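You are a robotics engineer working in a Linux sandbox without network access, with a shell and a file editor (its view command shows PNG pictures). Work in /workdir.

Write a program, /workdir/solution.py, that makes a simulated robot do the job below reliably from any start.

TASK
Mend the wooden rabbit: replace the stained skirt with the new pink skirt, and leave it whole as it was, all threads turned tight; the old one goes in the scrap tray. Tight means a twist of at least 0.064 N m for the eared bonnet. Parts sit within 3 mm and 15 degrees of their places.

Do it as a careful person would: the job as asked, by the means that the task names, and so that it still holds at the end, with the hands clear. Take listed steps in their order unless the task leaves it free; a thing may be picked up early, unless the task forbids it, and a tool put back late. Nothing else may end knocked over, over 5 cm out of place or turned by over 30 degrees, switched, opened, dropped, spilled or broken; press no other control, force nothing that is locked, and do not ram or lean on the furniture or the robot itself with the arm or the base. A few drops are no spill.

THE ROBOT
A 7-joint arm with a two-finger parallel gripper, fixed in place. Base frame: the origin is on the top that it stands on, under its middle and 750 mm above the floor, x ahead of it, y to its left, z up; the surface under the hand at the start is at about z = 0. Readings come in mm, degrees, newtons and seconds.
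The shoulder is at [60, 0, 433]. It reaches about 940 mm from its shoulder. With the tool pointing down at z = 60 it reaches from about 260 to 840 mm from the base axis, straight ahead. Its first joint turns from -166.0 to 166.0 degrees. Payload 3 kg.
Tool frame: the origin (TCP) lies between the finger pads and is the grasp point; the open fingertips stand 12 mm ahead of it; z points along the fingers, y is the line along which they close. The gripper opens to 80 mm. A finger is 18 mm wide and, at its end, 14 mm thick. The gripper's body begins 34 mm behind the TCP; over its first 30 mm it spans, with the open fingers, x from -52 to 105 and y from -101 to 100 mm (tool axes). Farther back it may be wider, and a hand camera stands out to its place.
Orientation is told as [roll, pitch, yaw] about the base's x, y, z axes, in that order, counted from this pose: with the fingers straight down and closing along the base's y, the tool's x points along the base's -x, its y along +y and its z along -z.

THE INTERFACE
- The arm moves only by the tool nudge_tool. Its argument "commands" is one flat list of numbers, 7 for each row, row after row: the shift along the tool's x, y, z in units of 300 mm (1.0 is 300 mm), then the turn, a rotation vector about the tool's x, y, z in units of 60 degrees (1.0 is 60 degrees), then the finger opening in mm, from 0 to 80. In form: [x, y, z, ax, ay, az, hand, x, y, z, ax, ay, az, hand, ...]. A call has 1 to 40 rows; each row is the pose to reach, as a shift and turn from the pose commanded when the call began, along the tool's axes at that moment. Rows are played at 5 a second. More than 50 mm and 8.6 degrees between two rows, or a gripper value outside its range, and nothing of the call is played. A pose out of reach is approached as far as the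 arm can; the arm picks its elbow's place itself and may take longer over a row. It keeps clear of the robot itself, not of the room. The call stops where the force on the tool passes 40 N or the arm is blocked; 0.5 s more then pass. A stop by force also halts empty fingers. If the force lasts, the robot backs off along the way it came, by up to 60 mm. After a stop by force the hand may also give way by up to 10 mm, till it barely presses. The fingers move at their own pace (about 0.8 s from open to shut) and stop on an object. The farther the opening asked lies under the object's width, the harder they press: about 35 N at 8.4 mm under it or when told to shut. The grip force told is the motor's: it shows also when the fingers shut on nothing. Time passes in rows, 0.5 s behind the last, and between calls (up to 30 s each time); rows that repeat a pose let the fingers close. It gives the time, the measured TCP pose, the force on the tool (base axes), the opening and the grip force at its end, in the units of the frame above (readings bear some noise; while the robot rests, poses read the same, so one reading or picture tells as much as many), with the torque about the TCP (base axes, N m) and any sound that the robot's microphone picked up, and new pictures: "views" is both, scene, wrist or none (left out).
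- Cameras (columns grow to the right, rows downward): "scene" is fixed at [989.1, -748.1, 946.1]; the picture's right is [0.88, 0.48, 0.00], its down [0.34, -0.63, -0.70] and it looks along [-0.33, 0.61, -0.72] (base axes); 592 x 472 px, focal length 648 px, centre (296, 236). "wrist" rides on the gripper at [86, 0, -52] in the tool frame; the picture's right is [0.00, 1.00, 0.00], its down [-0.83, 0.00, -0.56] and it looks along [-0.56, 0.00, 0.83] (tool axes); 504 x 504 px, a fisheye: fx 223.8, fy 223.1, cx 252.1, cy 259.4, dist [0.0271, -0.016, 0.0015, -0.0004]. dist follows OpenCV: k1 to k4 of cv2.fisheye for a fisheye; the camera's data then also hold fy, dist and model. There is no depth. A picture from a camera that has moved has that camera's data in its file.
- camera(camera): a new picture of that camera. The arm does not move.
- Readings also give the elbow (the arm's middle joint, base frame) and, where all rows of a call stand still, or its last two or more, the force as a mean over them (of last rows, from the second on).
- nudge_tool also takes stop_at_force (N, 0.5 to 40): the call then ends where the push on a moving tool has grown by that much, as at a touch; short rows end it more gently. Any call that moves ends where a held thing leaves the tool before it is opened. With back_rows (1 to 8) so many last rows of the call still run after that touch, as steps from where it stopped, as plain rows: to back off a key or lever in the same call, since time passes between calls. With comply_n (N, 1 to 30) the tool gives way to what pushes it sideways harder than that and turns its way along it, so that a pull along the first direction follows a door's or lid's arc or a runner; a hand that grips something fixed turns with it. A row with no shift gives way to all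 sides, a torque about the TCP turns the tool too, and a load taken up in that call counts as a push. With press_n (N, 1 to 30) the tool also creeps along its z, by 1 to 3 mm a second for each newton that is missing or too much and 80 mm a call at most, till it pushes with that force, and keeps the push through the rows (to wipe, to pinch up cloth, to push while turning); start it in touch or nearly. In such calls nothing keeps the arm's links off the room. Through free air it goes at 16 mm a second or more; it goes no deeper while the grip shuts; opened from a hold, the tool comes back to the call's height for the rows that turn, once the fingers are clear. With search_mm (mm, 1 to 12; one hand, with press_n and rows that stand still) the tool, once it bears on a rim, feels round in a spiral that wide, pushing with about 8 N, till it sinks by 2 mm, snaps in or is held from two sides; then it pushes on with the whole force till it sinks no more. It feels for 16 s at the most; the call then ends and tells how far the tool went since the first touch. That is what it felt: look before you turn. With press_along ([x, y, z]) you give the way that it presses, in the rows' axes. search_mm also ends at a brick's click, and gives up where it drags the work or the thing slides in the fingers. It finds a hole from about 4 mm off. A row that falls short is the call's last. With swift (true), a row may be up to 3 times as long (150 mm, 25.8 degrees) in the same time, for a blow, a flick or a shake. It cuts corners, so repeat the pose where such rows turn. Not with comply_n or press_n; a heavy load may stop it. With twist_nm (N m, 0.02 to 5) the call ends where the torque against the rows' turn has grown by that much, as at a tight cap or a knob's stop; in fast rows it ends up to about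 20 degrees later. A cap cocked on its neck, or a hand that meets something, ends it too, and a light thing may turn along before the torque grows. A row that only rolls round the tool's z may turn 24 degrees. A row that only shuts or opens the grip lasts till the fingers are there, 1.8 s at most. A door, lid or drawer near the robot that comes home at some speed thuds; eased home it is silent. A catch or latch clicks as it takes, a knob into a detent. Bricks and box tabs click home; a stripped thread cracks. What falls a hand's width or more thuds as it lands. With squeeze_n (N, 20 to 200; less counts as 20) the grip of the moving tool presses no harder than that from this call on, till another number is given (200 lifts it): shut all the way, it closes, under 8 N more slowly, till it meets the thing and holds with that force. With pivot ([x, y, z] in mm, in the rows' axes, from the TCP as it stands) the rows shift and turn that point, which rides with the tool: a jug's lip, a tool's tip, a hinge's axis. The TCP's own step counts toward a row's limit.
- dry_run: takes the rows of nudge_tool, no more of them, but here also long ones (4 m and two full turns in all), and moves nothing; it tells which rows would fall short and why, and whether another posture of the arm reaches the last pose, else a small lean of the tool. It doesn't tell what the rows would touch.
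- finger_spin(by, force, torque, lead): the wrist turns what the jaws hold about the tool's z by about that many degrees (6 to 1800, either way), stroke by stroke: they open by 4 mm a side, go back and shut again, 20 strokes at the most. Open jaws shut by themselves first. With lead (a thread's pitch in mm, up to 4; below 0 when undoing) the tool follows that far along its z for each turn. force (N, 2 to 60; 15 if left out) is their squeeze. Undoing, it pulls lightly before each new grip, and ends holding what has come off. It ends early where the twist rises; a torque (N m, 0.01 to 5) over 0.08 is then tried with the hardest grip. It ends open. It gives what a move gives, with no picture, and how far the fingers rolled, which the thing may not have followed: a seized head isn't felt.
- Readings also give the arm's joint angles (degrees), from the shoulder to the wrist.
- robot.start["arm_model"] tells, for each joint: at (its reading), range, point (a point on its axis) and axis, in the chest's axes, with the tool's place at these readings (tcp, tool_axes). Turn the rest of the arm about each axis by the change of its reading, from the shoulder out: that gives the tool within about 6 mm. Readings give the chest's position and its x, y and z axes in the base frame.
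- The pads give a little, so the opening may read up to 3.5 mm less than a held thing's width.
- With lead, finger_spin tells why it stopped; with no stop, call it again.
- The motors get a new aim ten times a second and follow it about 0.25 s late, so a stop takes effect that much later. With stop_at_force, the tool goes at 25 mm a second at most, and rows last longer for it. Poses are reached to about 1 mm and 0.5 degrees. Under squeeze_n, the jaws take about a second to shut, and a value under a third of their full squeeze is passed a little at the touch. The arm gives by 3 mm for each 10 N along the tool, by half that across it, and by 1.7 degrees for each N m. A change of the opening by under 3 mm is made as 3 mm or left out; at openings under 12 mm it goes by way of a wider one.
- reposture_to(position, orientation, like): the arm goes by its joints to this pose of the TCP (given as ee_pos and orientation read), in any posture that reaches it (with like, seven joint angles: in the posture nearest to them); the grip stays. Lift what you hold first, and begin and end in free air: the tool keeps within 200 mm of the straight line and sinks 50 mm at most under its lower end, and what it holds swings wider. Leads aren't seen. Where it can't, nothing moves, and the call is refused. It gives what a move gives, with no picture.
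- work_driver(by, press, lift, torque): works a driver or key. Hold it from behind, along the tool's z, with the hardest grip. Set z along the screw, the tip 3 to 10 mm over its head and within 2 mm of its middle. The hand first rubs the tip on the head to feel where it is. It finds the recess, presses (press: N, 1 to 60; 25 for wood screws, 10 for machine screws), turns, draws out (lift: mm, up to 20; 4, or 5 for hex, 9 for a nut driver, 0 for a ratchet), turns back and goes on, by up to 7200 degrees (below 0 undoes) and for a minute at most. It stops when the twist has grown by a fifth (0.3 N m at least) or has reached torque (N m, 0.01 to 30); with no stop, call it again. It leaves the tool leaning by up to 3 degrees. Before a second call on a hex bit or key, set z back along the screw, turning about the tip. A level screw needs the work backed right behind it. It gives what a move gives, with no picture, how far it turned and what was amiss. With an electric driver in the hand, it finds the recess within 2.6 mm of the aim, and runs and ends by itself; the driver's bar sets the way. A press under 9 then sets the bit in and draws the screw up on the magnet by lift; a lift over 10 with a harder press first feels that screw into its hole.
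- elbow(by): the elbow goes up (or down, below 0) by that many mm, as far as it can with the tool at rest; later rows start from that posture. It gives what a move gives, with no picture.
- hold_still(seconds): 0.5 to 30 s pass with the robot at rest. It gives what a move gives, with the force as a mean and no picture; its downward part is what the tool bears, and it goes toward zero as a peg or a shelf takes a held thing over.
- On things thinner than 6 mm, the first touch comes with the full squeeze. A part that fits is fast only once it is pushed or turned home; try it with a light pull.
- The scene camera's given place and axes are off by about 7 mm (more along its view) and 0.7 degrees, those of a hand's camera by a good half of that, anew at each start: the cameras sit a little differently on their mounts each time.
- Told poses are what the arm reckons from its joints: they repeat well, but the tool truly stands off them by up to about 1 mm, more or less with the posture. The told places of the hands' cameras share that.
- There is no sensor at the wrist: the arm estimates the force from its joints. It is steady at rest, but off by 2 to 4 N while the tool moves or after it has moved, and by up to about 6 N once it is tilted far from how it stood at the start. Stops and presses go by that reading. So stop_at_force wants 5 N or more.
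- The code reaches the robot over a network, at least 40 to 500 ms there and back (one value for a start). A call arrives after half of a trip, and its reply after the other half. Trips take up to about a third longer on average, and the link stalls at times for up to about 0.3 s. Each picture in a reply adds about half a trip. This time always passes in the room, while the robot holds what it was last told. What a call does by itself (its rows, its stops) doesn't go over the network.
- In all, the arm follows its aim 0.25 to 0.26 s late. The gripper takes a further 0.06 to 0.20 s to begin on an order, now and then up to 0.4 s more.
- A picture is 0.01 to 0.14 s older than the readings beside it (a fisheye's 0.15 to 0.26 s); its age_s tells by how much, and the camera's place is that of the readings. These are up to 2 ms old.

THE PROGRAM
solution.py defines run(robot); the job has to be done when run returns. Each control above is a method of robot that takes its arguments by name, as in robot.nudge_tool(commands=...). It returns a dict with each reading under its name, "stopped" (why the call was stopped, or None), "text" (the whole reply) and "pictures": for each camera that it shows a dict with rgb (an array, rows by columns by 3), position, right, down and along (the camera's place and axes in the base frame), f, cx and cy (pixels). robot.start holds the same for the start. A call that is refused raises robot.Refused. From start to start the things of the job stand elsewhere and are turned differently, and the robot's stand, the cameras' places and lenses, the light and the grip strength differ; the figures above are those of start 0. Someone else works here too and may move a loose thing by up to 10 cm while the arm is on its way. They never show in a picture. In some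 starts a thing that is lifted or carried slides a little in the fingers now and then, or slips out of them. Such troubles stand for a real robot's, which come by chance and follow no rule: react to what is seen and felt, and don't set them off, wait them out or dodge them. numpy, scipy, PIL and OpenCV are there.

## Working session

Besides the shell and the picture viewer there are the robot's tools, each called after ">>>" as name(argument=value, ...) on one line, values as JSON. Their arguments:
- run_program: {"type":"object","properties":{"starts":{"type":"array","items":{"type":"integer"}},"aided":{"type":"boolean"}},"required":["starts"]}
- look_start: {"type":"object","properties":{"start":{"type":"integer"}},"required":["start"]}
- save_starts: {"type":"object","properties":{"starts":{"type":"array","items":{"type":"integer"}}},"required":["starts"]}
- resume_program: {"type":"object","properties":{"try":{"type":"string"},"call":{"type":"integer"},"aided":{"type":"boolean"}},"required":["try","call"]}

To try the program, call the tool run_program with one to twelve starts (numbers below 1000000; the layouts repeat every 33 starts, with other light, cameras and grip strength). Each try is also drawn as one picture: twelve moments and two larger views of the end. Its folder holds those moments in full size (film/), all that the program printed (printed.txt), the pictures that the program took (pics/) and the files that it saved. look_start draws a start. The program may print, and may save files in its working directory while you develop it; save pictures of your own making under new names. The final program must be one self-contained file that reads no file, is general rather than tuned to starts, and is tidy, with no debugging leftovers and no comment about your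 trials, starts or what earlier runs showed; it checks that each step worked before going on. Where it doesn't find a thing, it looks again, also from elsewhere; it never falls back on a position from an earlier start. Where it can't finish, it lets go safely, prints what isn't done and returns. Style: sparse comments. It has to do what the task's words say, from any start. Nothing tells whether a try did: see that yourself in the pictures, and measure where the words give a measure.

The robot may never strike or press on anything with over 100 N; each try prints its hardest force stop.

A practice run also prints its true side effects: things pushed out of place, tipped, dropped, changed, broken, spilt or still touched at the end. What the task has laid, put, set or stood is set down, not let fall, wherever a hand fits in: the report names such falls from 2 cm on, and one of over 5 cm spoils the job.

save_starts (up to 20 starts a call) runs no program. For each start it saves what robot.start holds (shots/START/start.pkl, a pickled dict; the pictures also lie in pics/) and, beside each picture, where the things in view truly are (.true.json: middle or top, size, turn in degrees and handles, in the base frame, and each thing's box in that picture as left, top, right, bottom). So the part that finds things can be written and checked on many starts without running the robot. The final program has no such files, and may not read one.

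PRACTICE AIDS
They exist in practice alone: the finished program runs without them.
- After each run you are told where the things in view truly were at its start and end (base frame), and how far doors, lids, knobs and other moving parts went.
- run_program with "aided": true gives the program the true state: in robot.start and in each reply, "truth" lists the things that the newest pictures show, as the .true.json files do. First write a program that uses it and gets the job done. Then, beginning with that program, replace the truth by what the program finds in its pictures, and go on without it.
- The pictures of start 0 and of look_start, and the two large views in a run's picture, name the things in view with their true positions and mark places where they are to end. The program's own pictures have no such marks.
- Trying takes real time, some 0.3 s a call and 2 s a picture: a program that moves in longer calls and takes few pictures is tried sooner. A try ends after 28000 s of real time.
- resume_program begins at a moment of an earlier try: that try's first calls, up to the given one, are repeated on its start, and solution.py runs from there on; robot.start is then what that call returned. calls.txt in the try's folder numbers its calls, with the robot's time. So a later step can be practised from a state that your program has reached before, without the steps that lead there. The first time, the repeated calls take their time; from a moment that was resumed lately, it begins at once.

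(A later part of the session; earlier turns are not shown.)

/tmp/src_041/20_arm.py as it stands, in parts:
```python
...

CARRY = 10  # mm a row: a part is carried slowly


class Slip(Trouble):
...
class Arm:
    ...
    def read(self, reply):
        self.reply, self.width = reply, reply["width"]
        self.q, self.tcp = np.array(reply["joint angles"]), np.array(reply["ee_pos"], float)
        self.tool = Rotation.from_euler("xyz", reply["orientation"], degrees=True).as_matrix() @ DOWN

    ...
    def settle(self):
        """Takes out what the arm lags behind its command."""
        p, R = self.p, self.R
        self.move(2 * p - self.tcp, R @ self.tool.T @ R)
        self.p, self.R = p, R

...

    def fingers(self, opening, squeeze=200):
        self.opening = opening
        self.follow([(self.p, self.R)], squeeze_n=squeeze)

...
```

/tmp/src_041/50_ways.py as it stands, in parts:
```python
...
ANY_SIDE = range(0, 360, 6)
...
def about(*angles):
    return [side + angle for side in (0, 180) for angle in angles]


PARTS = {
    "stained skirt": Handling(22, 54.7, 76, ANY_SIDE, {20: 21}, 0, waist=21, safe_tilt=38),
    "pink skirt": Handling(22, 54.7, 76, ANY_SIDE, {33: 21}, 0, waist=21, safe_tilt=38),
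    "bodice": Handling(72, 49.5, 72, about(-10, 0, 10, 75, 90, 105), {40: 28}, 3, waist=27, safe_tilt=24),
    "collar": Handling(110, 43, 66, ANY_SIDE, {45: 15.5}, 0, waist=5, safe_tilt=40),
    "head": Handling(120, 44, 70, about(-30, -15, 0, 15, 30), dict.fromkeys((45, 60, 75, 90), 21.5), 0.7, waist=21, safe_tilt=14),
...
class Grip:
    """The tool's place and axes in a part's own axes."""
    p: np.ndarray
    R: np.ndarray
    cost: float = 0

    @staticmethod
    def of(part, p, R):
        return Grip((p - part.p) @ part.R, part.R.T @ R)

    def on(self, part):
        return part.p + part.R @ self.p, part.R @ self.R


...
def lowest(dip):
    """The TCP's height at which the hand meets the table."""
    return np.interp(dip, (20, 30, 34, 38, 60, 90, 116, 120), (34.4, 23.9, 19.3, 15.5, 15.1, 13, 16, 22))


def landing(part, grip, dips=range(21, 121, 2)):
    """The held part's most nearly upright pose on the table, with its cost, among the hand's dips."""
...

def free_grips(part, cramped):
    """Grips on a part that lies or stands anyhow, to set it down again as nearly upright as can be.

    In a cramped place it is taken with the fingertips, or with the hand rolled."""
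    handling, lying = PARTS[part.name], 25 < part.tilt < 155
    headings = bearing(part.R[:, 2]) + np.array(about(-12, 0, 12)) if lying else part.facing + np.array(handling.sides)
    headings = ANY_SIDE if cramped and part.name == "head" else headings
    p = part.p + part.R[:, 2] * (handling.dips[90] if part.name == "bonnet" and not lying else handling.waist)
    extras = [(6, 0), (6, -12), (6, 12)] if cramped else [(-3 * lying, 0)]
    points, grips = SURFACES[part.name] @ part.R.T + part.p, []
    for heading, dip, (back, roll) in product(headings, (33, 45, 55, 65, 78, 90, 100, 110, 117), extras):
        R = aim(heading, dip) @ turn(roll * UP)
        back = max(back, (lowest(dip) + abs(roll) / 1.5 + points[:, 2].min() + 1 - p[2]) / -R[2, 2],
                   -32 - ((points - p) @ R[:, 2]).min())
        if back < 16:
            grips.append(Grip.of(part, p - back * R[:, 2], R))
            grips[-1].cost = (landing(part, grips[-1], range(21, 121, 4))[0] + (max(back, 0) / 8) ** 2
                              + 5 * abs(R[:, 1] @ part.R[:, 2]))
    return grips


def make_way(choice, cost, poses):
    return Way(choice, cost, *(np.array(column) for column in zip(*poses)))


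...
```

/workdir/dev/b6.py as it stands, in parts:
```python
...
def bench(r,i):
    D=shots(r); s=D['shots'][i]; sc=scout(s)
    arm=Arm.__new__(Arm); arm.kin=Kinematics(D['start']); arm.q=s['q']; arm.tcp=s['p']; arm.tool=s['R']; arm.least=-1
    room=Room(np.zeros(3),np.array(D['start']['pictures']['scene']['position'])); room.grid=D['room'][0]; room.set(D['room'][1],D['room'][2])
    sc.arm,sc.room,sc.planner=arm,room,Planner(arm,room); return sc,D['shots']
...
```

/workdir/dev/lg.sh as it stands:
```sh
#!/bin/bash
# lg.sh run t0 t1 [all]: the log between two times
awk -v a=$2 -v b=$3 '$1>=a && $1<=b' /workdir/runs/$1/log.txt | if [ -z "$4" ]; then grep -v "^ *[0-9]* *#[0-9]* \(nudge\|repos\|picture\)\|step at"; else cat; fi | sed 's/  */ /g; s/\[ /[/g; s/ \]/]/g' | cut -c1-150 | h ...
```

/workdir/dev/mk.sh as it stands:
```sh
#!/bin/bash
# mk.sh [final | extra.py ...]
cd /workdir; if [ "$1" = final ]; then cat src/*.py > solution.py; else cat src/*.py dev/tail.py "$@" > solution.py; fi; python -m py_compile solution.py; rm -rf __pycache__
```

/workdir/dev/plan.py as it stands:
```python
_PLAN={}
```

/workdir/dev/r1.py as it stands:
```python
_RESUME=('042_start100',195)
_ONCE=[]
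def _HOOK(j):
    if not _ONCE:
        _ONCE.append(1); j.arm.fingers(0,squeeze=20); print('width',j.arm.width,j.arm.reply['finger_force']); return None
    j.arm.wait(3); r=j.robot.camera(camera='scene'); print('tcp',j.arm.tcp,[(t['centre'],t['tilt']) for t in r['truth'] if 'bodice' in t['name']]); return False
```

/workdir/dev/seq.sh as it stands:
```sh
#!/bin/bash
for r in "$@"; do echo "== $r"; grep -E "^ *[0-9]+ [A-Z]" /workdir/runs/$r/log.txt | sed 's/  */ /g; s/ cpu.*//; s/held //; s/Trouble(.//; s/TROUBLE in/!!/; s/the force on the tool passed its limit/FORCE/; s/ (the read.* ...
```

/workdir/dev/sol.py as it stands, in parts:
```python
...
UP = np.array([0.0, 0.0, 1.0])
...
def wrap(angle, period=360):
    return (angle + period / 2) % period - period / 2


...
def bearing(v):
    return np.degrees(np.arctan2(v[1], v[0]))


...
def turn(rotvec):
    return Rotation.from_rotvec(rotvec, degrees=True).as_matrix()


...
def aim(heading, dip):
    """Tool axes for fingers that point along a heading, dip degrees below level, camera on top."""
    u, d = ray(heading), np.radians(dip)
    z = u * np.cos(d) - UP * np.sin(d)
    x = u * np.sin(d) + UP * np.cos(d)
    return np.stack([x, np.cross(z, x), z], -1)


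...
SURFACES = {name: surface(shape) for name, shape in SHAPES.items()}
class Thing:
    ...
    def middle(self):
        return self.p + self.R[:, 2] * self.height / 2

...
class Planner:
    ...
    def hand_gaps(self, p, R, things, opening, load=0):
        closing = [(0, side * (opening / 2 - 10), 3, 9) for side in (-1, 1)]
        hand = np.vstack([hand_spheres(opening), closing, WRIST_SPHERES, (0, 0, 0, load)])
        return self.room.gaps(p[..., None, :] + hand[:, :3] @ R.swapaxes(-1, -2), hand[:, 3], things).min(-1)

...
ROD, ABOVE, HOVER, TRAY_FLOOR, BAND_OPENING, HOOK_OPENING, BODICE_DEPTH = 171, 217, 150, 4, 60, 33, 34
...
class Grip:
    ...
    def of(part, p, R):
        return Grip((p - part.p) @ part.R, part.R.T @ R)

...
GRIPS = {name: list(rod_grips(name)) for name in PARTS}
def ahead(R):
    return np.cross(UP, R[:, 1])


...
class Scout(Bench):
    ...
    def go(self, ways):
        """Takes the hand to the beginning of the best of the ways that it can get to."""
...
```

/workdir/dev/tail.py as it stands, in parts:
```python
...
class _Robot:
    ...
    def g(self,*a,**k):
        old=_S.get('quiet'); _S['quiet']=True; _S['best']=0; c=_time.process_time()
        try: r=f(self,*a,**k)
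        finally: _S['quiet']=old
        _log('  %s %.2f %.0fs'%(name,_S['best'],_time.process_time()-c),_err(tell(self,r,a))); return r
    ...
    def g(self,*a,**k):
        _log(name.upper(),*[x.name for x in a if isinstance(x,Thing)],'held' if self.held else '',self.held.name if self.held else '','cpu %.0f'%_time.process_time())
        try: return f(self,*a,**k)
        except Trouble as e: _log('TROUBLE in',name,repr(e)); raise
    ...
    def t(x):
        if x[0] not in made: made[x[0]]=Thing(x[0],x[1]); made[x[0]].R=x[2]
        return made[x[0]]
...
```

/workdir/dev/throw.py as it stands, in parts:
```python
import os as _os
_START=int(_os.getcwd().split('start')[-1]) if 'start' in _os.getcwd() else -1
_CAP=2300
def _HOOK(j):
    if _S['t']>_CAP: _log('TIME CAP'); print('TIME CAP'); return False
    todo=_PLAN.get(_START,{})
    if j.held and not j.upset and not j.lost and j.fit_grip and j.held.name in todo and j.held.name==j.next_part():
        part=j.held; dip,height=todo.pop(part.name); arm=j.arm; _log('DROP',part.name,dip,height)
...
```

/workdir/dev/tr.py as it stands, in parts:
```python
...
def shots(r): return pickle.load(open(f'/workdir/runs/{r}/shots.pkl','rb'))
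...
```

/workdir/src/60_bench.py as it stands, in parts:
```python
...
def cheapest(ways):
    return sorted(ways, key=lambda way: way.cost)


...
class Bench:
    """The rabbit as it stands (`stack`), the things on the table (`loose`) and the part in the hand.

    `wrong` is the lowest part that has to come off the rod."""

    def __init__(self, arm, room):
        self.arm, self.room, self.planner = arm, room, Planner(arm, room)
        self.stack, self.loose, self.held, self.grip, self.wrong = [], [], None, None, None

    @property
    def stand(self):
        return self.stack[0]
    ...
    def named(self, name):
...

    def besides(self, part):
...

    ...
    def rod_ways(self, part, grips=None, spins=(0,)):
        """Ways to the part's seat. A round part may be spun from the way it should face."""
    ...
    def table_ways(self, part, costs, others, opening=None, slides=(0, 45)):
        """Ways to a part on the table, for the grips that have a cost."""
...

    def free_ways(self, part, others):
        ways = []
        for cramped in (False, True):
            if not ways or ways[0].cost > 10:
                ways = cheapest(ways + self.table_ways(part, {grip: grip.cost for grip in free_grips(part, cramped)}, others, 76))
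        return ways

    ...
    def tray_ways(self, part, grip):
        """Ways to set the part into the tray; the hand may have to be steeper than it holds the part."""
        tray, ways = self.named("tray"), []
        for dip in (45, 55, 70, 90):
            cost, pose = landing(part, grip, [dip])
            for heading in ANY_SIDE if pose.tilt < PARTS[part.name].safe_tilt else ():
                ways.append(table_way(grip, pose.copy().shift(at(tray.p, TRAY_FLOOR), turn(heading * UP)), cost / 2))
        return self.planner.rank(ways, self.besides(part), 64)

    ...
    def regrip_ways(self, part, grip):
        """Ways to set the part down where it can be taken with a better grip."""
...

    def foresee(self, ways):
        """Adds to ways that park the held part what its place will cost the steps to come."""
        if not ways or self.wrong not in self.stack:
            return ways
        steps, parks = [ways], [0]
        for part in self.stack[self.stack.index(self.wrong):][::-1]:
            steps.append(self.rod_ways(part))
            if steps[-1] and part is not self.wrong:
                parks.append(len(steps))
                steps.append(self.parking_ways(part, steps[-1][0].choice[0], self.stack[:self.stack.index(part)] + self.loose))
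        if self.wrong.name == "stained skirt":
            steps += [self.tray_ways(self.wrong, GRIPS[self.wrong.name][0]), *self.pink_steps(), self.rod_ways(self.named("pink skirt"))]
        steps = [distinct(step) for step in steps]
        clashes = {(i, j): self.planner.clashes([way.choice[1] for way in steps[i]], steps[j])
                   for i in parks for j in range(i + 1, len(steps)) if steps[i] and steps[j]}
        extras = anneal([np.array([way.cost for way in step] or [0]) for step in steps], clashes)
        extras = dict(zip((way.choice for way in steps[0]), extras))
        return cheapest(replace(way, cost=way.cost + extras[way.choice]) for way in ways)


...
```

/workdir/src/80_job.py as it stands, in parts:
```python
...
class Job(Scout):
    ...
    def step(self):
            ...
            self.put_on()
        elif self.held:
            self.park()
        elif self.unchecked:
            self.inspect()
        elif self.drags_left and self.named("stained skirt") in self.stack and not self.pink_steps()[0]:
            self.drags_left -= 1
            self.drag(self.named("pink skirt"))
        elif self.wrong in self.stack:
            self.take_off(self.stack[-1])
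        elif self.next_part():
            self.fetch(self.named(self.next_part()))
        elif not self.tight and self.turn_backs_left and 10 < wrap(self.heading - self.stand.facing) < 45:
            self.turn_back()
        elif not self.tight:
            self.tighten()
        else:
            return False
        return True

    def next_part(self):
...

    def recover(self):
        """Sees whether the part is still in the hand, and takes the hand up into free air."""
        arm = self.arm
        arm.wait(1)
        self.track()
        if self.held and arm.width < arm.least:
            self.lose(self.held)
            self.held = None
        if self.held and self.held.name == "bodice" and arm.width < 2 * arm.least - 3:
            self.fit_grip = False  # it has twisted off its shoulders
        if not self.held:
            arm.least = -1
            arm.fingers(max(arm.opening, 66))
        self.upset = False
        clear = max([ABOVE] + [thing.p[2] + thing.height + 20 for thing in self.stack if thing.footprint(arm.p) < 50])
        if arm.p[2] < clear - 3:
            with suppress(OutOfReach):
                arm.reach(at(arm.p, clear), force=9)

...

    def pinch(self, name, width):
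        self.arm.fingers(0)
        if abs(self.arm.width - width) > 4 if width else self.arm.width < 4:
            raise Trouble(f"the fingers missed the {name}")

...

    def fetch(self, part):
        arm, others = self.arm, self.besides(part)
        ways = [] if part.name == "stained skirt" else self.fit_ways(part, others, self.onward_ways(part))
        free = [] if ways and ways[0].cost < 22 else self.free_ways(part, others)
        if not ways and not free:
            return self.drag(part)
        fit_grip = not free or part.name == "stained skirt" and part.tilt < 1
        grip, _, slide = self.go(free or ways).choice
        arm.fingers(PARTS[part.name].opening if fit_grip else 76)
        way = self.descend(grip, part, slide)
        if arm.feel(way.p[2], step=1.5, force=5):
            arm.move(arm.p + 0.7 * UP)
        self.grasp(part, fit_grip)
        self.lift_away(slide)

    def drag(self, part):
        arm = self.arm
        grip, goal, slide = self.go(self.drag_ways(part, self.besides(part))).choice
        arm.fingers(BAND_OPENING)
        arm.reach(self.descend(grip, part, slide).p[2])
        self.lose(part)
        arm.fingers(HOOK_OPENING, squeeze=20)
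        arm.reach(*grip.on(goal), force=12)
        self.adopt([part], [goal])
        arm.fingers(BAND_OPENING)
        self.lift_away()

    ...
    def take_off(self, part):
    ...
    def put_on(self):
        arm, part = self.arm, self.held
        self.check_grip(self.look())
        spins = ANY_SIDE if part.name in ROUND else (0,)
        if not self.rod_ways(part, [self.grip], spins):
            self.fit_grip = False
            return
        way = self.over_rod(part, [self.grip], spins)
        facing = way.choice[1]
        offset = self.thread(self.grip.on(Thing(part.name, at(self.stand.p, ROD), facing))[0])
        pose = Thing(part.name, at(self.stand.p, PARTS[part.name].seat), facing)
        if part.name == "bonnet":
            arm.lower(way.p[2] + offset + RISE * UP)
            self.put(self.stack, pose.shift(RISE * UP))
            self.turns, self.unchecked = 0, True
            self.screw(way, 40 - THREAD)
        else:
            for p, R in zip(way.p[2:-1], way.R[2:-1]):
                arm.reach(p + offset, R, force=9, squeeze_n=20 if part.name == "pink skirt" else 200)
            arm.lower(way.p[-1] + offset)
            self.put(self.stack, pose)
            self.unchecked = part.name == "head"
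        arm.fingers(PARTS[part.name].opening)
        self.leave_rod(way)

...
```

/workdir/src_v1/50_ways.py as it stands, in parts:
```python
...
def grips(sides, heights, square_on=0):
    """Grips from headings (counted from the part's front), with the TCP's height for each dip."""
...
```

>>> resume_program(try="042_start100", call=195, aided=true)

```text
start 100: the program ran to its end; ended at 498 s after 32 calls; force stops 0; side effects: none; picture: runs/043_start100/film.png
truly, at the start (base frame, mm): rabbit stand middle [719.0, -58.0, 86.0], turned 89.0 degrees; pink skirt middle [619.0, -234.0, 25.0], turned 96.0 degrees; blue bodice middle [722.0, -58.0, 91.0], turned 89.0 degrees; ruff collar middle [719.0, -58.0, 115.0], turned 89.0 degrees; wooden rabbit head middle [722.0, -58.0, 140.0], turned 89.0 degrees; eared bonnet middle [719.0, -58.0, 194.0], turned 89.0 degrees; stained skirt middle [719.0, -58.0, 47.0], turned 89.0 degrees; scrap tray top [660.0, 125.0, 4.0], turned 90.0 degrees; doll ear middle [269.0, -163.0, 224.0], turned to 0.1 degrees (shut -60.0, open 60.0); doll ear middle [195.0, -161.0, 224.0], turned to 0.1 degrees (shut -60.0, open 60.0); far doll arm middle [297.0, -209.0, 67.0], turned to 0.0 degrees (shut -40.0, open 170.0); ball of yarn middle [379.0, 67.0, 104.0], turned -70.0 degrees; felt rabbit doll middle [230.0, -211.0, 106.0], turned -90.0 degrees; ball of yarn middle [448.0, 1.0, 49.0], turned -83.0 degrees; ball of yarn middle [337.0, -14.0, 53.0], turned 110.0 degrees; doll skirt middle [227.0, -235.0, 50.0], its own corners [[177.0, -216.0, 6.0], [168.0, -348.0, 36.0], [268.0, -344.0, 33.0], [278.0, -169.0, 11.0]], 49% lying open
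truly, at the end (base frame, mm): rabbit stand middle [719.0, -58.0, 86.0], turned 90.0 degrees; pink skirt middle [619.0, -234.0, 25.0], turned 96.0 degrees; blue bodice middle [545.0, -426.0, 19.0], turned -65.0 degrees; ruff collar middle [667.0, -404.0, 5.0], turned -70.0 degrees; wooden rabbit head middle [518.0, -198.0, 20.0], turned 29.0 degrees; eared bonnet middle [726.0, -185.0, 33.0], turned 70.0 degrees; stained skirt middle [718.0, -58.0, 47.0], turned 90.0 degrees; scrap tray top [660.0, 125.0, 4.0], turned 90.0 degrees; bead-head pin middle [357.0, -484.0, 54.0], turned -90.0 degrees; bead-head pin middle [351.0, -456.0, 50.0], turned -90.0 degrees; bead-head pin middle [350.0, -469.0, 54.0], turned -90.0 degrees; bead-head pin middle [349.0, -482.0, 58.0], turned -90.0 degrees; bead-head pin middle [346.0, -474.0, 50.0], turned -90.0 degrees; bead-head pin middle [337.0, -449.0, 53.0], turned -90.0 degrees; bead-head pin middle [337.0, -470.0, 59.0], turned -90.0 degrees; bead-head pin middle [344.0, -484.0, 52.0], turned -90.0 degrees
truly, parts that move: doll ear turns from -60 (shut) to 60 (open) degrees: 0.1 at the start, 0.1 to 0.1 on the way, 0.1 at the end; doll ear turns from -60 (shut) to 60 (open) degrees: 0.1 at the start, 0.1 to 0.1 on the way, 0.1 at the end; far doll arm turns from -40 (shut) to 170 (open) degrees: 0 at the start, 0 to 0 on the way, 0 at the end; doll ear turns from -60 (shut) to 60 (open) degrees: 0.1 at the start, 0.1 to 0.1 on the way, 0.1 at the end
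width 49.7 21.2
tcp [ 545.8 -423.6  149.8] [([545.0, -426.0, 19.0], 0)]
```

```bash
cd /workdir; N=14 dev/lg.sh 043_start100 430 470 all | cut -c1-130; sed -i 's/j.arm.fingers(0,squeeze=20); //' dev/r1.py; dev/mk.sh dev/r1.py
```

```text
 435 step at call 195
 436 #196 nudge 1 [649.7, -69.7, 217.3] F [-1.0, -0.5, -0.7] Tz -0.21 w 49.7 [1 24 -7 124 139 22 31] 
 436 PARK held bodice cpu 1
 438 #198 picture 0
 438 check_grip 1.42 0s bodice at [649 -68 190] err [0.2 1.5 0.6] f -1 df 1 tilt 1/0
 443 #199 nudge 12 [678.7, -120.7, 218.3] F [-1.9, -1.0, -1.4] Tz -0.14 w 49.7 [-2 28 -10 119 116 30 22] 
 444 #200 repos 0 [678.7, -120.7, 218.2] F [-1.9, -1.0, -1.4] Tz -0.15 w 49.7 [-2 28 -10 119 116 30 22] 
 448 #201 nudge 11 [684.0, -166.0, 209.1] F [-1.4, -1.4, -1.6] Tz -0.01 w 49.7 [-4 32 -15 115 94 37 13] 
 448 #202 repos 0 [685.1, -167.1, 209.1] F [-1.1, -2.0, -1.7] Tz 0.01 w 49.7 [-4 32 -15 114 94 37 13] 
 452 #203 nudge 11 [668.2, -214.9, 189.3] F [-0.3, -1.0, -0.5] Tz 0.05 w 49.3 [-6 36 -19 109 73 44 3] 
 453 #204 repos 0 [668.2, -215.2, 190.2] F [-0.7, -0.8, 0.1] Tz -0.06 w 49.3 [-10 36 -15 110 71 42 4] 
 456 #205 nudge 13 [626.8, -273.7, 165.1] F [-0.2, -0.8, -0.1] Tz 0.0 w 49.3 [-11 40 -21 104 50 51 -6] 
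 457 #206 repos 0 [627.4, -273.1, 166.0] F [-0.7, -0.5, -0.9] Tz -0.04 w 49.3 [-15 39 -17 104 47 49 -4] 
 460 #207 nudge 10 [601.1, -288.1, 145.8] F [-1.1, 0.0, 0.5] Tz 0.01 w 49.3 [-12 43 -20 100 29 55 -17] 
```

>>> resume_program(try="042_start100", call=195, aided=true)

```text
start 100: the program ran to its end; ended at 498 s after 31 calls; force stops 0; side effects: none; picture: runs/044_start100/film.png
truly, at the start (base frame, mm): rabbit stand middle [719.0, -58.0, 86.0], turned 89.0 degrees; pink skirt middle [619.0, -234.0, 25.0], turned 96.0 degrees; blue bodice middle [722.0, -58.0, 91.0], turned 89.0 degrees; ruff collar middle [719.0, -58.0, 115.0], turned 89.0 degrees; wooden rabbit head middle [722.0, -58.0, 140.0], turned 89.0 degrees; eared bonnet middle [719.0, -58.0, 194.0], turned 89.0 degrees; stained skirt middle [719.0, -58.0, 47.0], turned 89.0 degrees; scrap tray top [660.0, 125.0, 4.0], turned 90.0 degrees; doll ear middle [269.0, -163.0, 224.0], turned to 0.1 degrees (shut -60.0, open 60.0); doll ear middle [195.0, -161.0, 224.0], turned to 0.1 degrees (shut -60.0, open 60.0); far doll arm middle [297.0, -209.0, 67.0], turned to 0.0 degrees (shut -40.0, open 170.0); ball of yarn middle [379.0, 67.0, 104.0], turned -70.0 degrees; felt rabbit doll middle [230.0, -211.0, 106.0], turned -90.0 degrees; ball of yarn middle [448.0, 1.0, 49.0], turned -83.0 degrees; ball of yarn middle [337.0, -14.0, 53.0], turned 110.0 degrees; doll skirt middle [227.0, -235.0, 50.0], its own corners [[177.0, -216.0, 6.0], [168.0, -348.0, 36.0], [268.0, -344.0, 33.0], [278.0, -169.0, 11.0]], 49% lying open
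truly, at the end (base frame, mm): rabbit stand middle [719.0, -58.0, 86.0], turned 90.0 degrees; pink skirt middle [619.0, -234.0, 25.0], turned 96.0 degrees; blue bodice middle [544.0, -426.0, 19.0], turned -62.0 degrees; ruff collar middle [667.0, -404.0, 5.0], turned -70.0 degrees; wooden rabbit head middle [518.0, -198.0, 20.0], turned 29.0 degrees; eared bonnet middle [726.0, -185.0, 33.0], turned 70.0 degrees; stained skirt middle [718.0, -58.0, 47.0], turned 90.0 degrees; scrap tray top [660.0, 125.0, 4.0], turned 90.0 degrees; bead-head pin middle [357.0, -484.0, 54.0], turned -90.0 degrees; bead-head pin middle [351.0, -456.0, 50.0], turned -90.0 degrees; bead-head pin middle [350.0, -469.0, 54.0], turned -90.0 degrees; bead-head pin middle [349.0, -482.0, 58.0], turned -90.0 degrees; bead-head pin middle [346.0, -474.0, 50.0], turned -90.0 degrees; bead-head pin middle [337.0, -449.0, 53.0], turned -90.0 degrees; bead-head pin middle [337.0, -470.0, 59.0], turned -90.0 degrees; bead-head pin middle [344.0, -484.0, 52.0], turned -90.0 degrees
truly, parts that move: doll ear turns from -60 (shut) to 60 (open) degrees: 0.1 at the start, 0.1 to 0.1 on the way, 0.1 at the end; doll ear turns from -60 (shut) to 60 (open) degrees: 0.1 at the start, 0.1 to 0.1 on the way, 0.1 at the end; far doll arm turns from -40 (shut) to 170 (open) degrees: 0 at the start, 0 to 0 on the way, 0 at the end; doll ear turns from -60 (shut) to 60 (open) degrees: 0.1 at the start, 0.1 to 0.1 on the way, 0.1 at the end
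width 49.3 34.0
tcp [ 546.9 -423.9  149.8] [([544.0, -426.0, 19.0], 0)]
```

```bash
cd /workdir; python - <<'E'
def sub(f,a,b,n=1):
    s=open(f).read(); assert s.count(a)==n,(f,a,s.count(a)); open(f,'w').write(s.replace(a,b))
# gentle carrying grip
sub('src/20_arm.py','''CARRY = 10  # mm a row: a part is carried slowly
''','''CARRY = 10  # mm a row: a part is carried slowly
GENTLE, FIRM = 20, 200  # squeeze: a firm one throws a rounded part far if it slips
''')
sub('src/20_arm.py',"def fingers(self, opening, squeeze=200):","def fingers(self, opening, squeeze=FIRM):")
sub('src/80_job.py','''    def pinch(self, name, width):
        self.arm.fingers(0)
''','''    def pinch(self, name, width):
        self.arm.fingers(0, FIRM if name == "bonnet" else GENTLE)
''')
sub('src/80_job.py',"arm.fingers(HOOK_OPENING, squeeze=20)","arm.fingers(HOOK_OPENING, GENTLE)")
sub('src/80_job.py','''        arm = self.arm
        arm.settle()
        touches''','''        arm = self.arm
        arm.fingers(0)
        arm.settle()
        touches''')
sub('src/80_job.py','squeeze_n=20 if part.name == "pink skirt" else 200','squeeze_n=GENTLE if part.name == "pink skirt" else FIRM')
# obstacles
sub('src/60_bench.py','''    `wrong` is the lowest part that has to come off the rod."""''','''    `wrong` is the lowest part that has to come off the rod, `wanted` are ways that a loose part has to be moved out of."""''')
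sub('src/60_bench.py','''        self.stack, self.loose, self.held, self.grip, self.wrong = [], [], None, None, None
''','''        self.stack, self.loose, self.wanted, self.held, self.grip, self.wrong = [], [], [], None, None, None
''')
sub('src/60_bench.py','''    def foresee(self, ways):
        """Adds to ways that park the held part what its place will cost the steps to come."""
        if not ways or self.wrong not in self.stack:
            return ways
        steps, parks = [ways], [0]
        for part in self.stack[self.stack.index(self.wrong):][::-1]:
''','''    def legs(self, part):
        """The ways to a part, and those to where it is to go."""
        here = self.rod_ways(part) if part in self.stack else self.free_ways(part, self.besides(part))
        if part.name == "stained skirt":
            return [here, self.tray_ways(part, GRIPS[part.name][0])]
        return [here] if part in self.stack else [here, self.rod_ways(part)]

    def obstacle(self, part, movable):
        """The one of the movable parts, if any, that has to be moved before the part can be."""
        self.wanted = []
        for other in [] if all(self.legs(part)) else [other for other in movable if other is not part]:
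            self.loose.remove(other)
            legs = self.legs(part)
            self.loose.append(other)
            if all(legs):
                self.wanted = legs
                return other

    def foresee(self, ways):
        """Adds to ways that park the held part what its place will cost the steps to come."""
        due = self.stack[self.stack.index(self.wrong):] if self.wrong in self.stack else []
        if not ways or not (due or self.wanted):
            return ways
        steps, parks = [ways, *self.wanted], [0]
        for part in due[::-1]:
''')
sub('src/60_bench.py','''        if self.wrong.name == "stained skirt":
''','''        if due and self.wrong.name == "stained skirt":
''')
sub('src/80_job.py','''        elif self.wrong in self.stack:
            self.take_off(self.stack[-1])
        elif self.next_part():
            self.fetch(self.named(self.next_part()))
''','''        elif self.wrong in self.stack or self.next_part():
            self.pick_up(self.stack[-1] if self.wrong in self.stack else self.named(self.next_part()))
''')
sub('src/80_job.py','''    def fetch(self, part):''','''    def pick_up(self, part):
        """Picks up the part, or first one that is in its way."""
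        fixed = ("tray", "stained skirt") if self.scrapped else ("tray",)
        part = self.obstacle(part, [thing for thing in self.loose if thing.name not in fixed]) or part
        (self.take_off if part in self.stack else self.fetch)(part)

    def fetch(self, part):''')
E
dev/mk.sh dev/throw.py dev/plan.py; cd dev; cat > e6.py <<'E'
from map import *
D=shots('042_start101'); S=D['shots']
i=next(i for i,s in enumerate(S) if s['n']>225 and len(s['stack'])==2 and not s['held'] and any(t[0]=='bodice' and abs(t[1][1]-109)<30 for t in s['loose']))
sc,_=bench('042_start101',i+2); sc.wanted=[]; sc.wrong=sc.stack[1]; print([(t.name,t.middle.round(),round(t.tilt)) for t in sc.things])
t0=time.time(); o=sc.obstacle(sc.stack[-1],[t for t in sc.loose if t.name!='tray']); print(o and o.name,time.time()-t0)
W=sc.free_ways(o,sc.besides(o)); print(len(W),[(round(w.cost,1),round(bearing(ahead(w.R[0]))),round(np.degrees(np.arctan2(-w.R[0][2,2],w.R[0][2,0])))) for w in W[:4]])
sc.loose.remove(o); sc.held=o; t0=time.time(); P=sc.regrip_ways(o,W[0].choice[0]); print(len(P),time.time()-t0,[(round(w.cost,1),w.p[-1].round()) for w in P[:3]])
E
python e6.py
```

```text
[('stand', array([ 664., -166.,   86.]), 0), ('stained skirt', array([ 664., -166.,   47.]), 0), ('pink skirt', array([730., -23.,  25.]), 0), ('tray', array([659., 126.,  11.]), 0), ('bonnet', array([ 615., -485.,   33.]), 0), ('head', array([ 655., -365.,   20.]), 0), ('collar', array([ 495., -325.,    5.]), 0), ('bodice', array([634., 100.,  27.]), 90)]
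None 0.19710540771484375Traceback (most recent call last):
  File "/workdir/dev/e6.py", line 6, in <module>
    W=sc.free_ways(o,sc.besides(o)); print(len(W),[(round(w.cost,1),round(bearing(ahead(w.R[0]))),round(np.degrees(np.arctan2(-w.R[0][2,2],w.R[0][2,0])))) for w in W[:4]])
                     ~~~~~~~~~~^^^
  File "/workdir/dev/sol.py", line 1190, in besides
    return [thing for thing in self.things if thing.name != part.name]
                                                            ^^^^^^^^^
AttributeError: 'NoneType' object has no attribute 'name'
```

```bash
cd /workdir; sed -i 's/return self.planner.rank(ways, self.besides(part), 64)/return self.planner.rank(ways, self.besides(part), 64, load=part.radius)/' src/60_bench.py; dev/mk.sh dev/throw.py dev/plan.py; cd dev; python e6.py | tail -3; N=12 ./lg.sh 042_start101 478 545 | cut -c1-120; grep -n "scrap\|SCRAP" -A3 ../runs/042_start101/log.txt | sed -n 1,8p | cut -c1-160
```

```text
bodice 0.9007480144500732
108 [(np.float64(15.4), -178, 56), (np.float64(15.5), -178, 56), (np.float64(15.5), -178, 56), (np.float64(15.5), -178, 56)]
9 5.497320890426636 [(np.float64(7.5), array([ 474., -244.,   30.])), (np.float64(9.9), array([ 444., -204.,   30.])), (np.float64(13.1), array([ 414., -244.,   30.]))]
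 482 FIND bodice cpu 64
 484 went way 14 of 648 cost -4.1 heading 180 dip 60 dq [2 0 -2 0 0 0 0]
 488 went way 484 of 648 cost -6.0 heading 30 dip 55 dq [6 0 -6 0 -1 -1 0]
 492 went way 231 of 648 cost -4.9 heading 60 dip 90 dq [0 0 0 0 0 0 0]
 494 locate 1.44 0s stand at [664 -166 0] err [-1.5 0.2 0.] f -18 df -0 tilt 0/0
 494 seated 0.00 1s bodice at [664 -166 71] err [28.3 -274.7 66.] f -48 df -10 tilt 0/90
 498 went way 242 of 1232 cost -3.9 heading 60 dip 60 dq [2 0 -1 0 -1 0 1]
 503 went way 413 of 1232 cost -5.9 heading -120 dip 55 dq [0 0 0 0 0 0 0]
 508 went way 120 of 1232 cost -6.2 heading -120 dip 90 dq [-1 0 1 0 0 0 0]
 513 went way 455 of 1232 cost -4.1 heading -30 dip 105 dq [1 0 -2 0 1 0 -1]
 517 went way 63 of 1232 cost -2.9 heading -90 dip 90 dq [5 0 -5 0 -1 0 1]
 518 locate 1.43 1s stand at [664 -166 0] err [-1.8 0.3 0.] f -18 df -1 tilt 0/0
313:  598 SCRAP held stained skirt cpu 92
314-  599     #265 picture 48
315-  599   check_grip 1.47 0s stained skirt at [ 628 -227  193] err [-1.  -0.2 -2.5] f -18 df 0 tilt 1/0
316-  599   no ways
317:  599 TROUBLE in scrap Trouble('the arm finds no clear way')
318-  599   step at call 265
319-  599 RECOVER held stained skirt cpu 93
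320-  602   step at call 266
```

```bash
cd /workdir; grep -B1 "FIND bodice" runs/042_start101/log.txt; N=14 dev/lg.sh 042_start101 518 541 | cut -c1-120; cat > dev/r1.py <<'E'
_RESUME=('042_start101',211)
def _HOOK(j):
    if j.scrapped or _S['t']>1150: return False
E
n=$(grep -B1 "FIND bodice" runs/042_start101/log.txt | head -1 | awk '{print $NF}'); sed -i "s/211/$n/" dev/r1.py; cat dev/r1.py | head -1; dev/mk.sh dev/r1.py
```

```text
  482   step at call 212
  482 FIND bodice   cpu 64
 518 locate 1.43 1s stand at [664 -166 0] err [-1.8 0.3 0.] f -18 df -1 tilt 0/0
 518 seated 0.00 2s bodice at [664 -166 71] err [28. -274.6 65.7] f -48 df -7 tilt 0/90
 526 went way 207 of 284 cost -3.7 heading -90 dip 105 dq [0 0 0 0 -1 0 0]
 531 went way 219 of 284 cost -5.8 heading 60 dip 105 dq [1 -1 -1 0 1 -1 0]
 535 went way 46 of 284 cost -4.4 heading 0 dip 105 dq [0 0 0 0 0 0 0]
 538 went way 129 of 284 cost -3.5 heading -60 dip 105 dq [-2 0 2 0 -2 -1 1]
 540 lying 1.33 19s bodice at [646 93 22] err [-2.6 -2.2 -2.6] f -48 df 91 tilt 91/90
 540 TAKE_OFF stained skirt cpu 92
_RESUME=('042_start101',212)
```

>>> resume_program(try="042_start101", call=212, aided=true)

```text
start 101: the program ran to its end; ended at 604 s after 57 calls; force stops 0; side effects: none; picture: runs/045_start101/film.png
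truly, at the start (base frame, mm): rabbit stand middle [666.0, -167.0, 86.0], turned 70.0 degrees; pink skirt middle [732.0, -22.0, 25.0], turned 62.0 degrees; blue bodice middle [670.0, -168.0, 91.0], turned 70.0 degrees; ruff collar middle [666.0, -167.0, 115.0], turned 70.0 degrees; wooden rabbit head middle [670.0, -168.0, 140.0], turned 70.0 degrees; eared bonnet middle [666.0, -167.0, 194.0], turned 70.0 degrees; stained skirt middle [666.0, -167.0, 47.0], turned 70.0 degrees; scrap tray top [660.0, 125.0, 4.0], turned 90.0 degrees; doll ear middle [269.0, -163.0, 224.0], turned to 0.1 degrees (shut -60.0, open 60.0); doll ear middle [195.0, -161.0, 224.0], turned to 0.1 degrees (shut -60.0, open 60.0); felt rabbit doll middle [230.0, -211.0, 106.0], turned -90.0 degrees; far doll arm middle [297.0, -209.0, 67.0], turned to 0.0 degrees (shut -40.0, open 170.0); pink ribbon roll middle [351.0, -336.0, 19.0], turned -90.0 degrees; doll skirt middle [227.0, -235.0, 50.0], its own corners [[177.0, -216.0, 6.0], [168.0, -348.0, 36.0], [268.0, -344.0, 33.0], [278.0, -169.0, 11.0]], 49% lying open; lace roll middle [335.0, -299.0, 18.0], turned -90.0 degrees; grey ribbon roll middle [310.0, -285.0, 20.0], turned -90.0 degrees
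truly, at the end (base frame, mm): rabbit stand middle [666.0, -166.0, 86.0], turned 72.0 degrees; pink skirt middle [732.0, -22.0, 25.0], turned 62.0 degrees; blue bodice middle [636.0, 109.0, 24.0], turned 42.0 degrees; wooden rabbit head middle [654.0, -367.0, 20.0], turned -60.0 degrees; eared bonnet middle [616.0, -486.0, 33.0], turned -40.0 degrees; stained skirt middle [666.0, -166.0, 47.0], turned 72.0 degrees; scrap tray top [660.0, 125.0, 4.0], turned 90.0 degrees; scrap tray middle [660.0, 125.0, 11.0], turned 90.0 degrees; ball of yarn middle [448.0, 1.0, 49.0], turned -83.0 degrees; ball of yarn middle [379.0, 67.0, 104.0], turned -70.0 degrees; ball of yarn middle [427.0, 153.0, 55.0], turned 99.0 degrees; wicker basket middle [390.0, 70.0, 43.0], turned -82.0 degrees; ball of yarn middle [337.0, -14.0, 53.0], turned 110.0 degrees; ball of yarn middle [320.0, 137.0, 48.0], turned -94.0 degrees; far doll arm middle [297.0, -209.0, 67.0], turned to 0.0 degrees (shut -40.0, open 170.0)
truly, parts that move: doll ear turns from -60 (shut) to 60 (open) degrees: 0.1 at the start, 0.1 to 0.1 on the way, 0.1 at the end; doll ear turns from -60 (shut) to 60 (open) degrees: 0.1 at the start, 0.1 to 0.1 on the way, 0.1 at the end; far doll arm turns from -40 (shut) to 170 (open) degrees: 0 at the start, 0 to 0 on the way, 0 at the end; doll ear turns from -60 (shut) to 60 (open) degrees: 0.1 at the start, 0.1 to 0.1 on the way, 0.1 at the end; doll leg turns from -12 (shut) to 85 (open) degrees: -0.1 at the start, -0.1 to -0.1 on the way, -0.1 at the end
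Setback: the arm finds no clear way.
Setback: the arm finds no clear way.
Setback: the arm finds no clear way.
Setback: the arm finds no clear way.
Setback: the arm finds no clear way.
Setback: the arm finds no clear way.
Giving up: too much went wrong.
Not done: the pink skirt is not on the rabbit; the bodice is not on the rabbit; the collar is not on the rabbit; the head is not on the rabbit; the bonnet is not on the rabbit; the stained skirt is not in the tray; the bonnet is not tight.
```

```bash
cd /workdir; N=1200 dev/seq.sh $(ls runs | tail -1)
```

```text
== 045_start101
 482 FIND bodice; 551 FETCH bodice; 551 DRAG bodice; 551 !! drag the arm finds no clear way'); 551 !! fetch the arm finds no clear way'); 577 FETCH bodice; 577 DRAG bodice; 577 !! drag the arm finds no clear way'); 577 !! fetch the arm finds no clear way'); 581 FETCH bodice; 581 DRAG bodice; 581 !! drag the arm finds no clear way'); 581 !! fetch the arm finds no clear way'); 585 FETCH bodice; 585 DRAG bodice; 585 !! drag the arm finds no clear way'); 585 !! fetch the arm finds no clear way'); 589 FETCH bodice; 589 DRAG bodice; 589 !! drag the arm finds no clear way'); 589 !! fetch the arm finds no clear way'); 594 FETCH bodice; 594 DRAG bodice; 594 !! drag the arm finds no clear way'); 594 !! fetch the arm finds no clear way'); 594 GIVE_UP; 604 END;
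```

```bash
cd /workdir; python - <<'E'
def sub(f,a,b,n=1):
    s=open(f).read(); assert s.count(a)==n,(f,a,s.count(a)); open(f,'w').write(s.replace(a,b))
sub('src/50_ways.py','''    R: np.ndarray
    cost: float = 0

    @staticmethod''','''    R: np.ndarray
    cost: float = 0
    opening: float = 76

    @staticmethod''')
sub('src/50_ways.py','''    In a cramped place it is taken with the fingertips, or with the hand rolled."""''','''    In a cramped place it is taken with the fingertips, which open no wider than they must, or with the hand rolled."""''')
sub('src/50_ways.py','''            grips.append(Grip.of(part, p - back * R[:, 2], R))
            grips[-1].cost = (landing(part, grips[-1], range(21, 121, 4))[0] + (max(back, 0) / 8) ** 2
                              + 5 * abs(R[:, 1] @ part.R[:, 2]))
''','''            grip, spots = Grip.of(part, p - back * R[:, 2], R), (points - p) @ R
            cost = landing(part, grip, range(21, 121, 4))[0] + (max(back, 0) / 8) ** 2 + 5 * abs(R[:, 1] @ part.R[:, 2])
            width = 2 * np.abs(spots[np.abs(spots[:, 0]) < 14, 1]).max()
            grips.append(replace(grip, cost=cost, opening=min(6 * np.ceil(width / 6) + 10, 76) if cramped else 76))
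''')
sub('src/60_bench.py','''            if not ways or ways[0].cost > 10:
                ways = cheapest(ways + self.table_ways(part, {grip: grip.cost for grip in free_grips(part, cramped)}, others, 76))
''','''            grips = [] if ways and ways[0].cost < 10 else free_grips(part, cramped)
            for opening in {grip.opening for grip in grips}:
                costs = {grip: grip.cost + (76 - opening) / 8 for grip in grips if grip.opening == opening}
                ways = cheapest(ways + self.table_ways(part, costs, others, opening))
''')
sub('src/80_job.py','''        arm.fingers(PARTS[part.name].opening if fit_grip else 76)
        way''','''        arm.fingers(grip.opening if free else PARTS[part.name].opening)
        way''')
E
dev/mk.sh dev/throw.py dev/plan.py; cd dev; cat > e6.py <<'E'
from map import *
D=shots('045_start101'); st=D['states'][-1]
sc,S=bench('045_start101',len(D['shots'])-1); sc.loose=[th(t) for t in st['loose']]; o=sc.named('bodice'); print(o.middle,o.R.round(2))
t0=time.time(); W=sc.free_ways(o,sc.besides(o)); print(len(W),time.time()-t0,[(round(w.cost,1),round(w.choice[0].cost,1),w.choice[0].opening,round(bearing(ahead(w.R[0]))),round(np.degrees(np.arctan2(-w.R[0][2,2],w.R[0][2,0])))) for w in W[:4]])
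G=free_grips(o,True); 
r=sorted(((sc.planner.hand_gaps(*[x[None] for x in g.on(o)],sc.besides(o),g.opening)[0].round(1),g.opening,round(bearing(ahead(g.on(o)[1]))),round(g.on(o)[0][2]),round(g.cost,1)) for g in G),reverse=True); print(len(G),[tuple(map(float,x)) for x in r[:6]])
n=len(S); out(np.hstack([cv2.resize(S[i]['pictures']['wrist']['rgb'][130:380,130:380,::-1],(420,420)) for i in (n-3,n-2,n-1)]),'m')
E
python e6.py
```

```text
[633.18 107.03  20.83] [[ 0.39  0.63 -0.67]
 [ 0.37  0.56  0.74]
 [ 0.84 -0.54 -0.02]]
0 0.3365452289581299 []
150 [(0.9, 76.0, -70.0, 30.0, 12.4), (0.1, 76.0, 112.0, 27.0, 11.8), (-0.2, 76.0, 110.0, 27.0, 11.2), (-0.4, 76.0, -71.0, 27.0, 11.5), (-0.6, 76.0, 109.0, 27.0, 10.8), (-0.6, 64.0, 136.0, 27.0, 10.3)]
```

View /workdir/view/m.png

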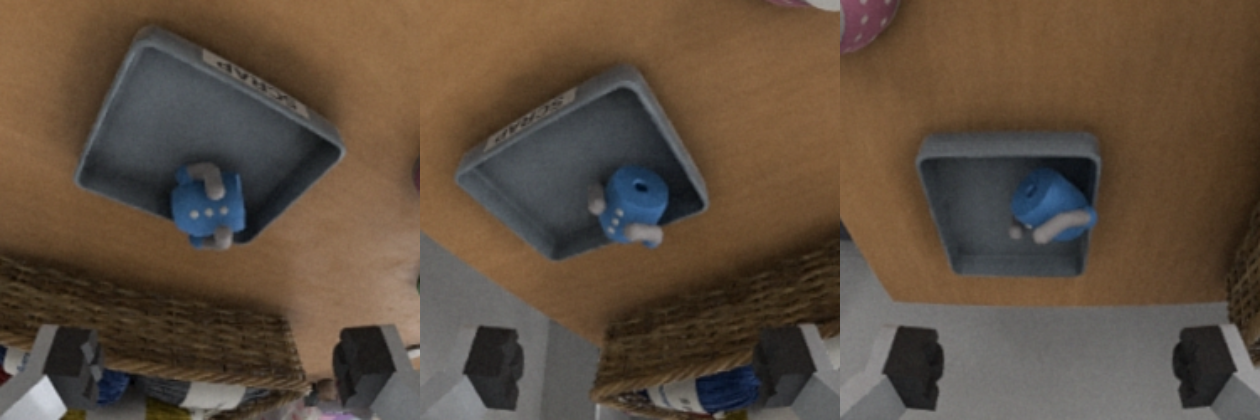

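```bash
cd /workdir; python - <<'E'
s=open('src/50_ways.py').read()
a=s.index('def free_grips'); b=s.index('def make_way')
new='''def free_grips(part, cramped):
    """Grips on a part that lies or stands anyhow, to set it down again as nearly upright as can be.

    In a cramped place it is also taken askew, with the fingertips, and with the fingers no wider open than they must be."""
    handling, lying = PARTS[part.name], 25 < part.tilt < 155
    squares = bearing(part.R[:, 2]) + np.array(about(-12, 0, 12)) if lying else part.facing + np.array(handling.sides)
    p = part.p + part.R[:, 2] * (handling.dips[90] if part.name == "bonnet" and not lying else handling.waist)
    extras = [(6, 0), (6, -12), (6, 12)] if cramped else [(-3 * lying, 0)]
    points, grips = SURFACES[part.name] @ part.R.T + part.p, []
    for heading, dip, (back, roll) in product(ANY_SIDE if cramped else squares, (33, 45, 55, 65, 78, 90, 100, 110, 117), extras):
        R = aim(heading, dip) @ turn(roll * UP)
        spots = (points - p) @ R
        back = max(back, (lowest(dip) + abs(roll) / 1.5 + points[:, 2].min() + 1 - p[2]) / -R[2, 2], -32 - spots[:, 2].min())
        width = 2 * np.abs(spots[np.abs(spots[:, 0]) < 14, 1]).max()
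        if back < 16 and (width < 70 or not cramped):
            grip, skew = Grip.of(part, p - back * R[:, 2], R), np.abs(wrap(heading - squares)).min() * (part.name != "head")
            cost = landing(part, grip, range(21, 121, 4))[0] + (max(back, 0) / 8) ** 2 + 5 * abs(R[:, 1] @ part.R[:, 2])
            grips.append(replace(grip, cost=cost + skew / 5, opening=min(6 * np.ceil(width / 6) + 10, 76) if cramped else 76))
    return grips


'''
open('src/50_ways.py','w').write(s[:a]+new+s[b:])
E
dev/mk.sh dev/throw.py dev/plan.py; cd dev; sed -i '$d' e6.py; python e6.py | tail -2
```

```text
37 2.509324312210083 [(np.float64(22.4), np.float64(15.8), np.float64(76.0), -83, 116), (np.float64(22.4), np.float64(15.8), np.float64(76.0), -83, 116), (np.float64(22.4), np.float64(15.8), np.float64(76.0), -83, 116), (np.float64(22.5), np.float64(15.8), np.float64(76.0), -83, 116)]
1500 [(2.9, 76.0, -95.0, 30.0, 19.0), (2.8, 76.0, 81.0, 27.0, 20.2), (2.8, 76.0, -101.0, 30.0, 20.5), (2.7, 76.0, 89.0, 30.0, 21.3), (2.7, 76.0, 75.0, 27.0, 21.7), (2.7, 76.0, -89.0, 30.0, 17.4)]
```

```bash
cd /workdir; dev/mk.sh dev/r1.py
```

```text
(no output)
```

>>> resume_program(try="042_start101", call=212, aided=true)

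```text
start 101: the program ran to its end; ended at 788 s after 132 calls; force stops 0; side effects: none; picture: runs/046_start101/film.png
truly, at the start (base frame, mm): rabbit stand middle [666.0, -167.0, 86.0], turned 70.0 degrees; pink skirt middle [732.0, -22.0, 25.0], turned 62.0 degrees; blue bodice middle [670.0, -168.0, 91.0], turned 70.0 degrees; ruff collar middle [666.0, -167.0, 115.0], turned 70.0 degrees; wooden rabbit head middle [670.0, -168.0, 140.0], turned 70.0 degrees; eared bonnet middle [666.0, -167.0, 194.0], turned 70.0 degrees; stained skirt middle [666.0, -167.0, 47.0], turned 70.0 degrees; scrap tray top [660.0, 125.0, 4.0], turned 90.0 degrees; doll ear middle [269.0, -163.0, 224.0], turned to 0.1 degrees (shut -60.0, open 60.0); doll ear middle [195.0, -161.0, 224.0], turned to 0.1 degrees (shut -60.0, open 60.0); felt rabbit doll middle [230.0, -211.0, 106.0], turned -90.0 degrees; far doll arm middle [297.0, -209.0, 67.0], turned to 0.0 degrees (shut -40.0, open 170.0); pink ribbon roll middle [351.0, -336.0, 19.0], turned -90.0 degrees; doll skirt middle [227.0, -235.0, 50.0], its own corners [[177.0, -216.0, 6.0], [168.0, -348.0, 36.0], [268.0, -344.0, 33.0], [278.0, -169.0, 11.0]], 49% lying open; lace roll middle [335.0, -299.0, 18.0], turned -90.0 degrees; grey ribbon roll middle [310.0, -285.0, 20.0], turned -90.0 degrees
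truly, at the end (base frame, mm): rabbit stand middle [666.0, -166.0, 86.0], turned 72.0 degrees; pink skirt middle [732.0, -22.0, 25.0], turned 62.0 degrees; blue bodice middle [453.0, -221.0, 21.0], turned 109.0 degrees; ruff collar middle [496.0, -325.0, 5.0], turned 144.0 degrees; eared bonnet middle [616.0, -486.0, 33.0], turned -40.0 degrees; stained skirt middle [666.0, 116.0, 29.0], turned 156.0 degrees; scrap tray top [654.0, 124.0, 4.0], turned 90.0 degrees; scrap tray middle [654.0, 124.0, 11.0], turned 90.0 degrees; ball of yarn middle [427.0, 153.0, 55.0], turned 99.0 degrees; ball of yarn middle [448.0, 1.0, 49.0], turned -83.0 degrees; ball of yarn middle [379.0, 67.0, 104.0], turned -70.0 degrees; wicker basket middle [390.0, 70.0, 43.0], turned -82.0 degrees; ball of yarn middle [320.0, 137.0, 48.0], turned -94.0 degrees; ball of yarn middle [337.0, -14.0, 53.0], turned 110.0 degrees
truly, parts that move: doll ear turns from -60 (shut) to 60 (open) degrees: 0.1 at the start, 0.1 to 0.1 on the way, 0.1 at the end; doll ear turns from -60 (shut) to 60 (open) degrees: 0.1 at the start, 0.1 to 0.1 on the way, 0.1 at the end; far doll arm turns from -40 (shut) to 170 (open) degrees: 0 at the start, 0 to 0 on the way, 0 at the end; doll ear turns from -60 (shut) to 60 (open) degrees: 0.1 at the start, 0.1 to 0.1 on the way, 0.1 at the end; doll leg turns from -12 (shut) to 85 (open) degrees: -0.1 at the start, -0.1 to -0.1 on the way, -0.1 at the end
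```

```bash
cd /workdir; N=1200 dev/seq.sh $(ls runs | tail -1)
```

```text
== 046_start101
 482 FIND bodice; 551 FETCH bodice; 596 PARK bodice; 654 FIND bodice; 690 TAKE_OFF old; 745 SCRAP old; 787 END;
```

```bash
cd /workdir; dev/mk.sh dev/throw.py dev/plan.py; cp -r src /tmp/src_047
```

```text
(no output)
```

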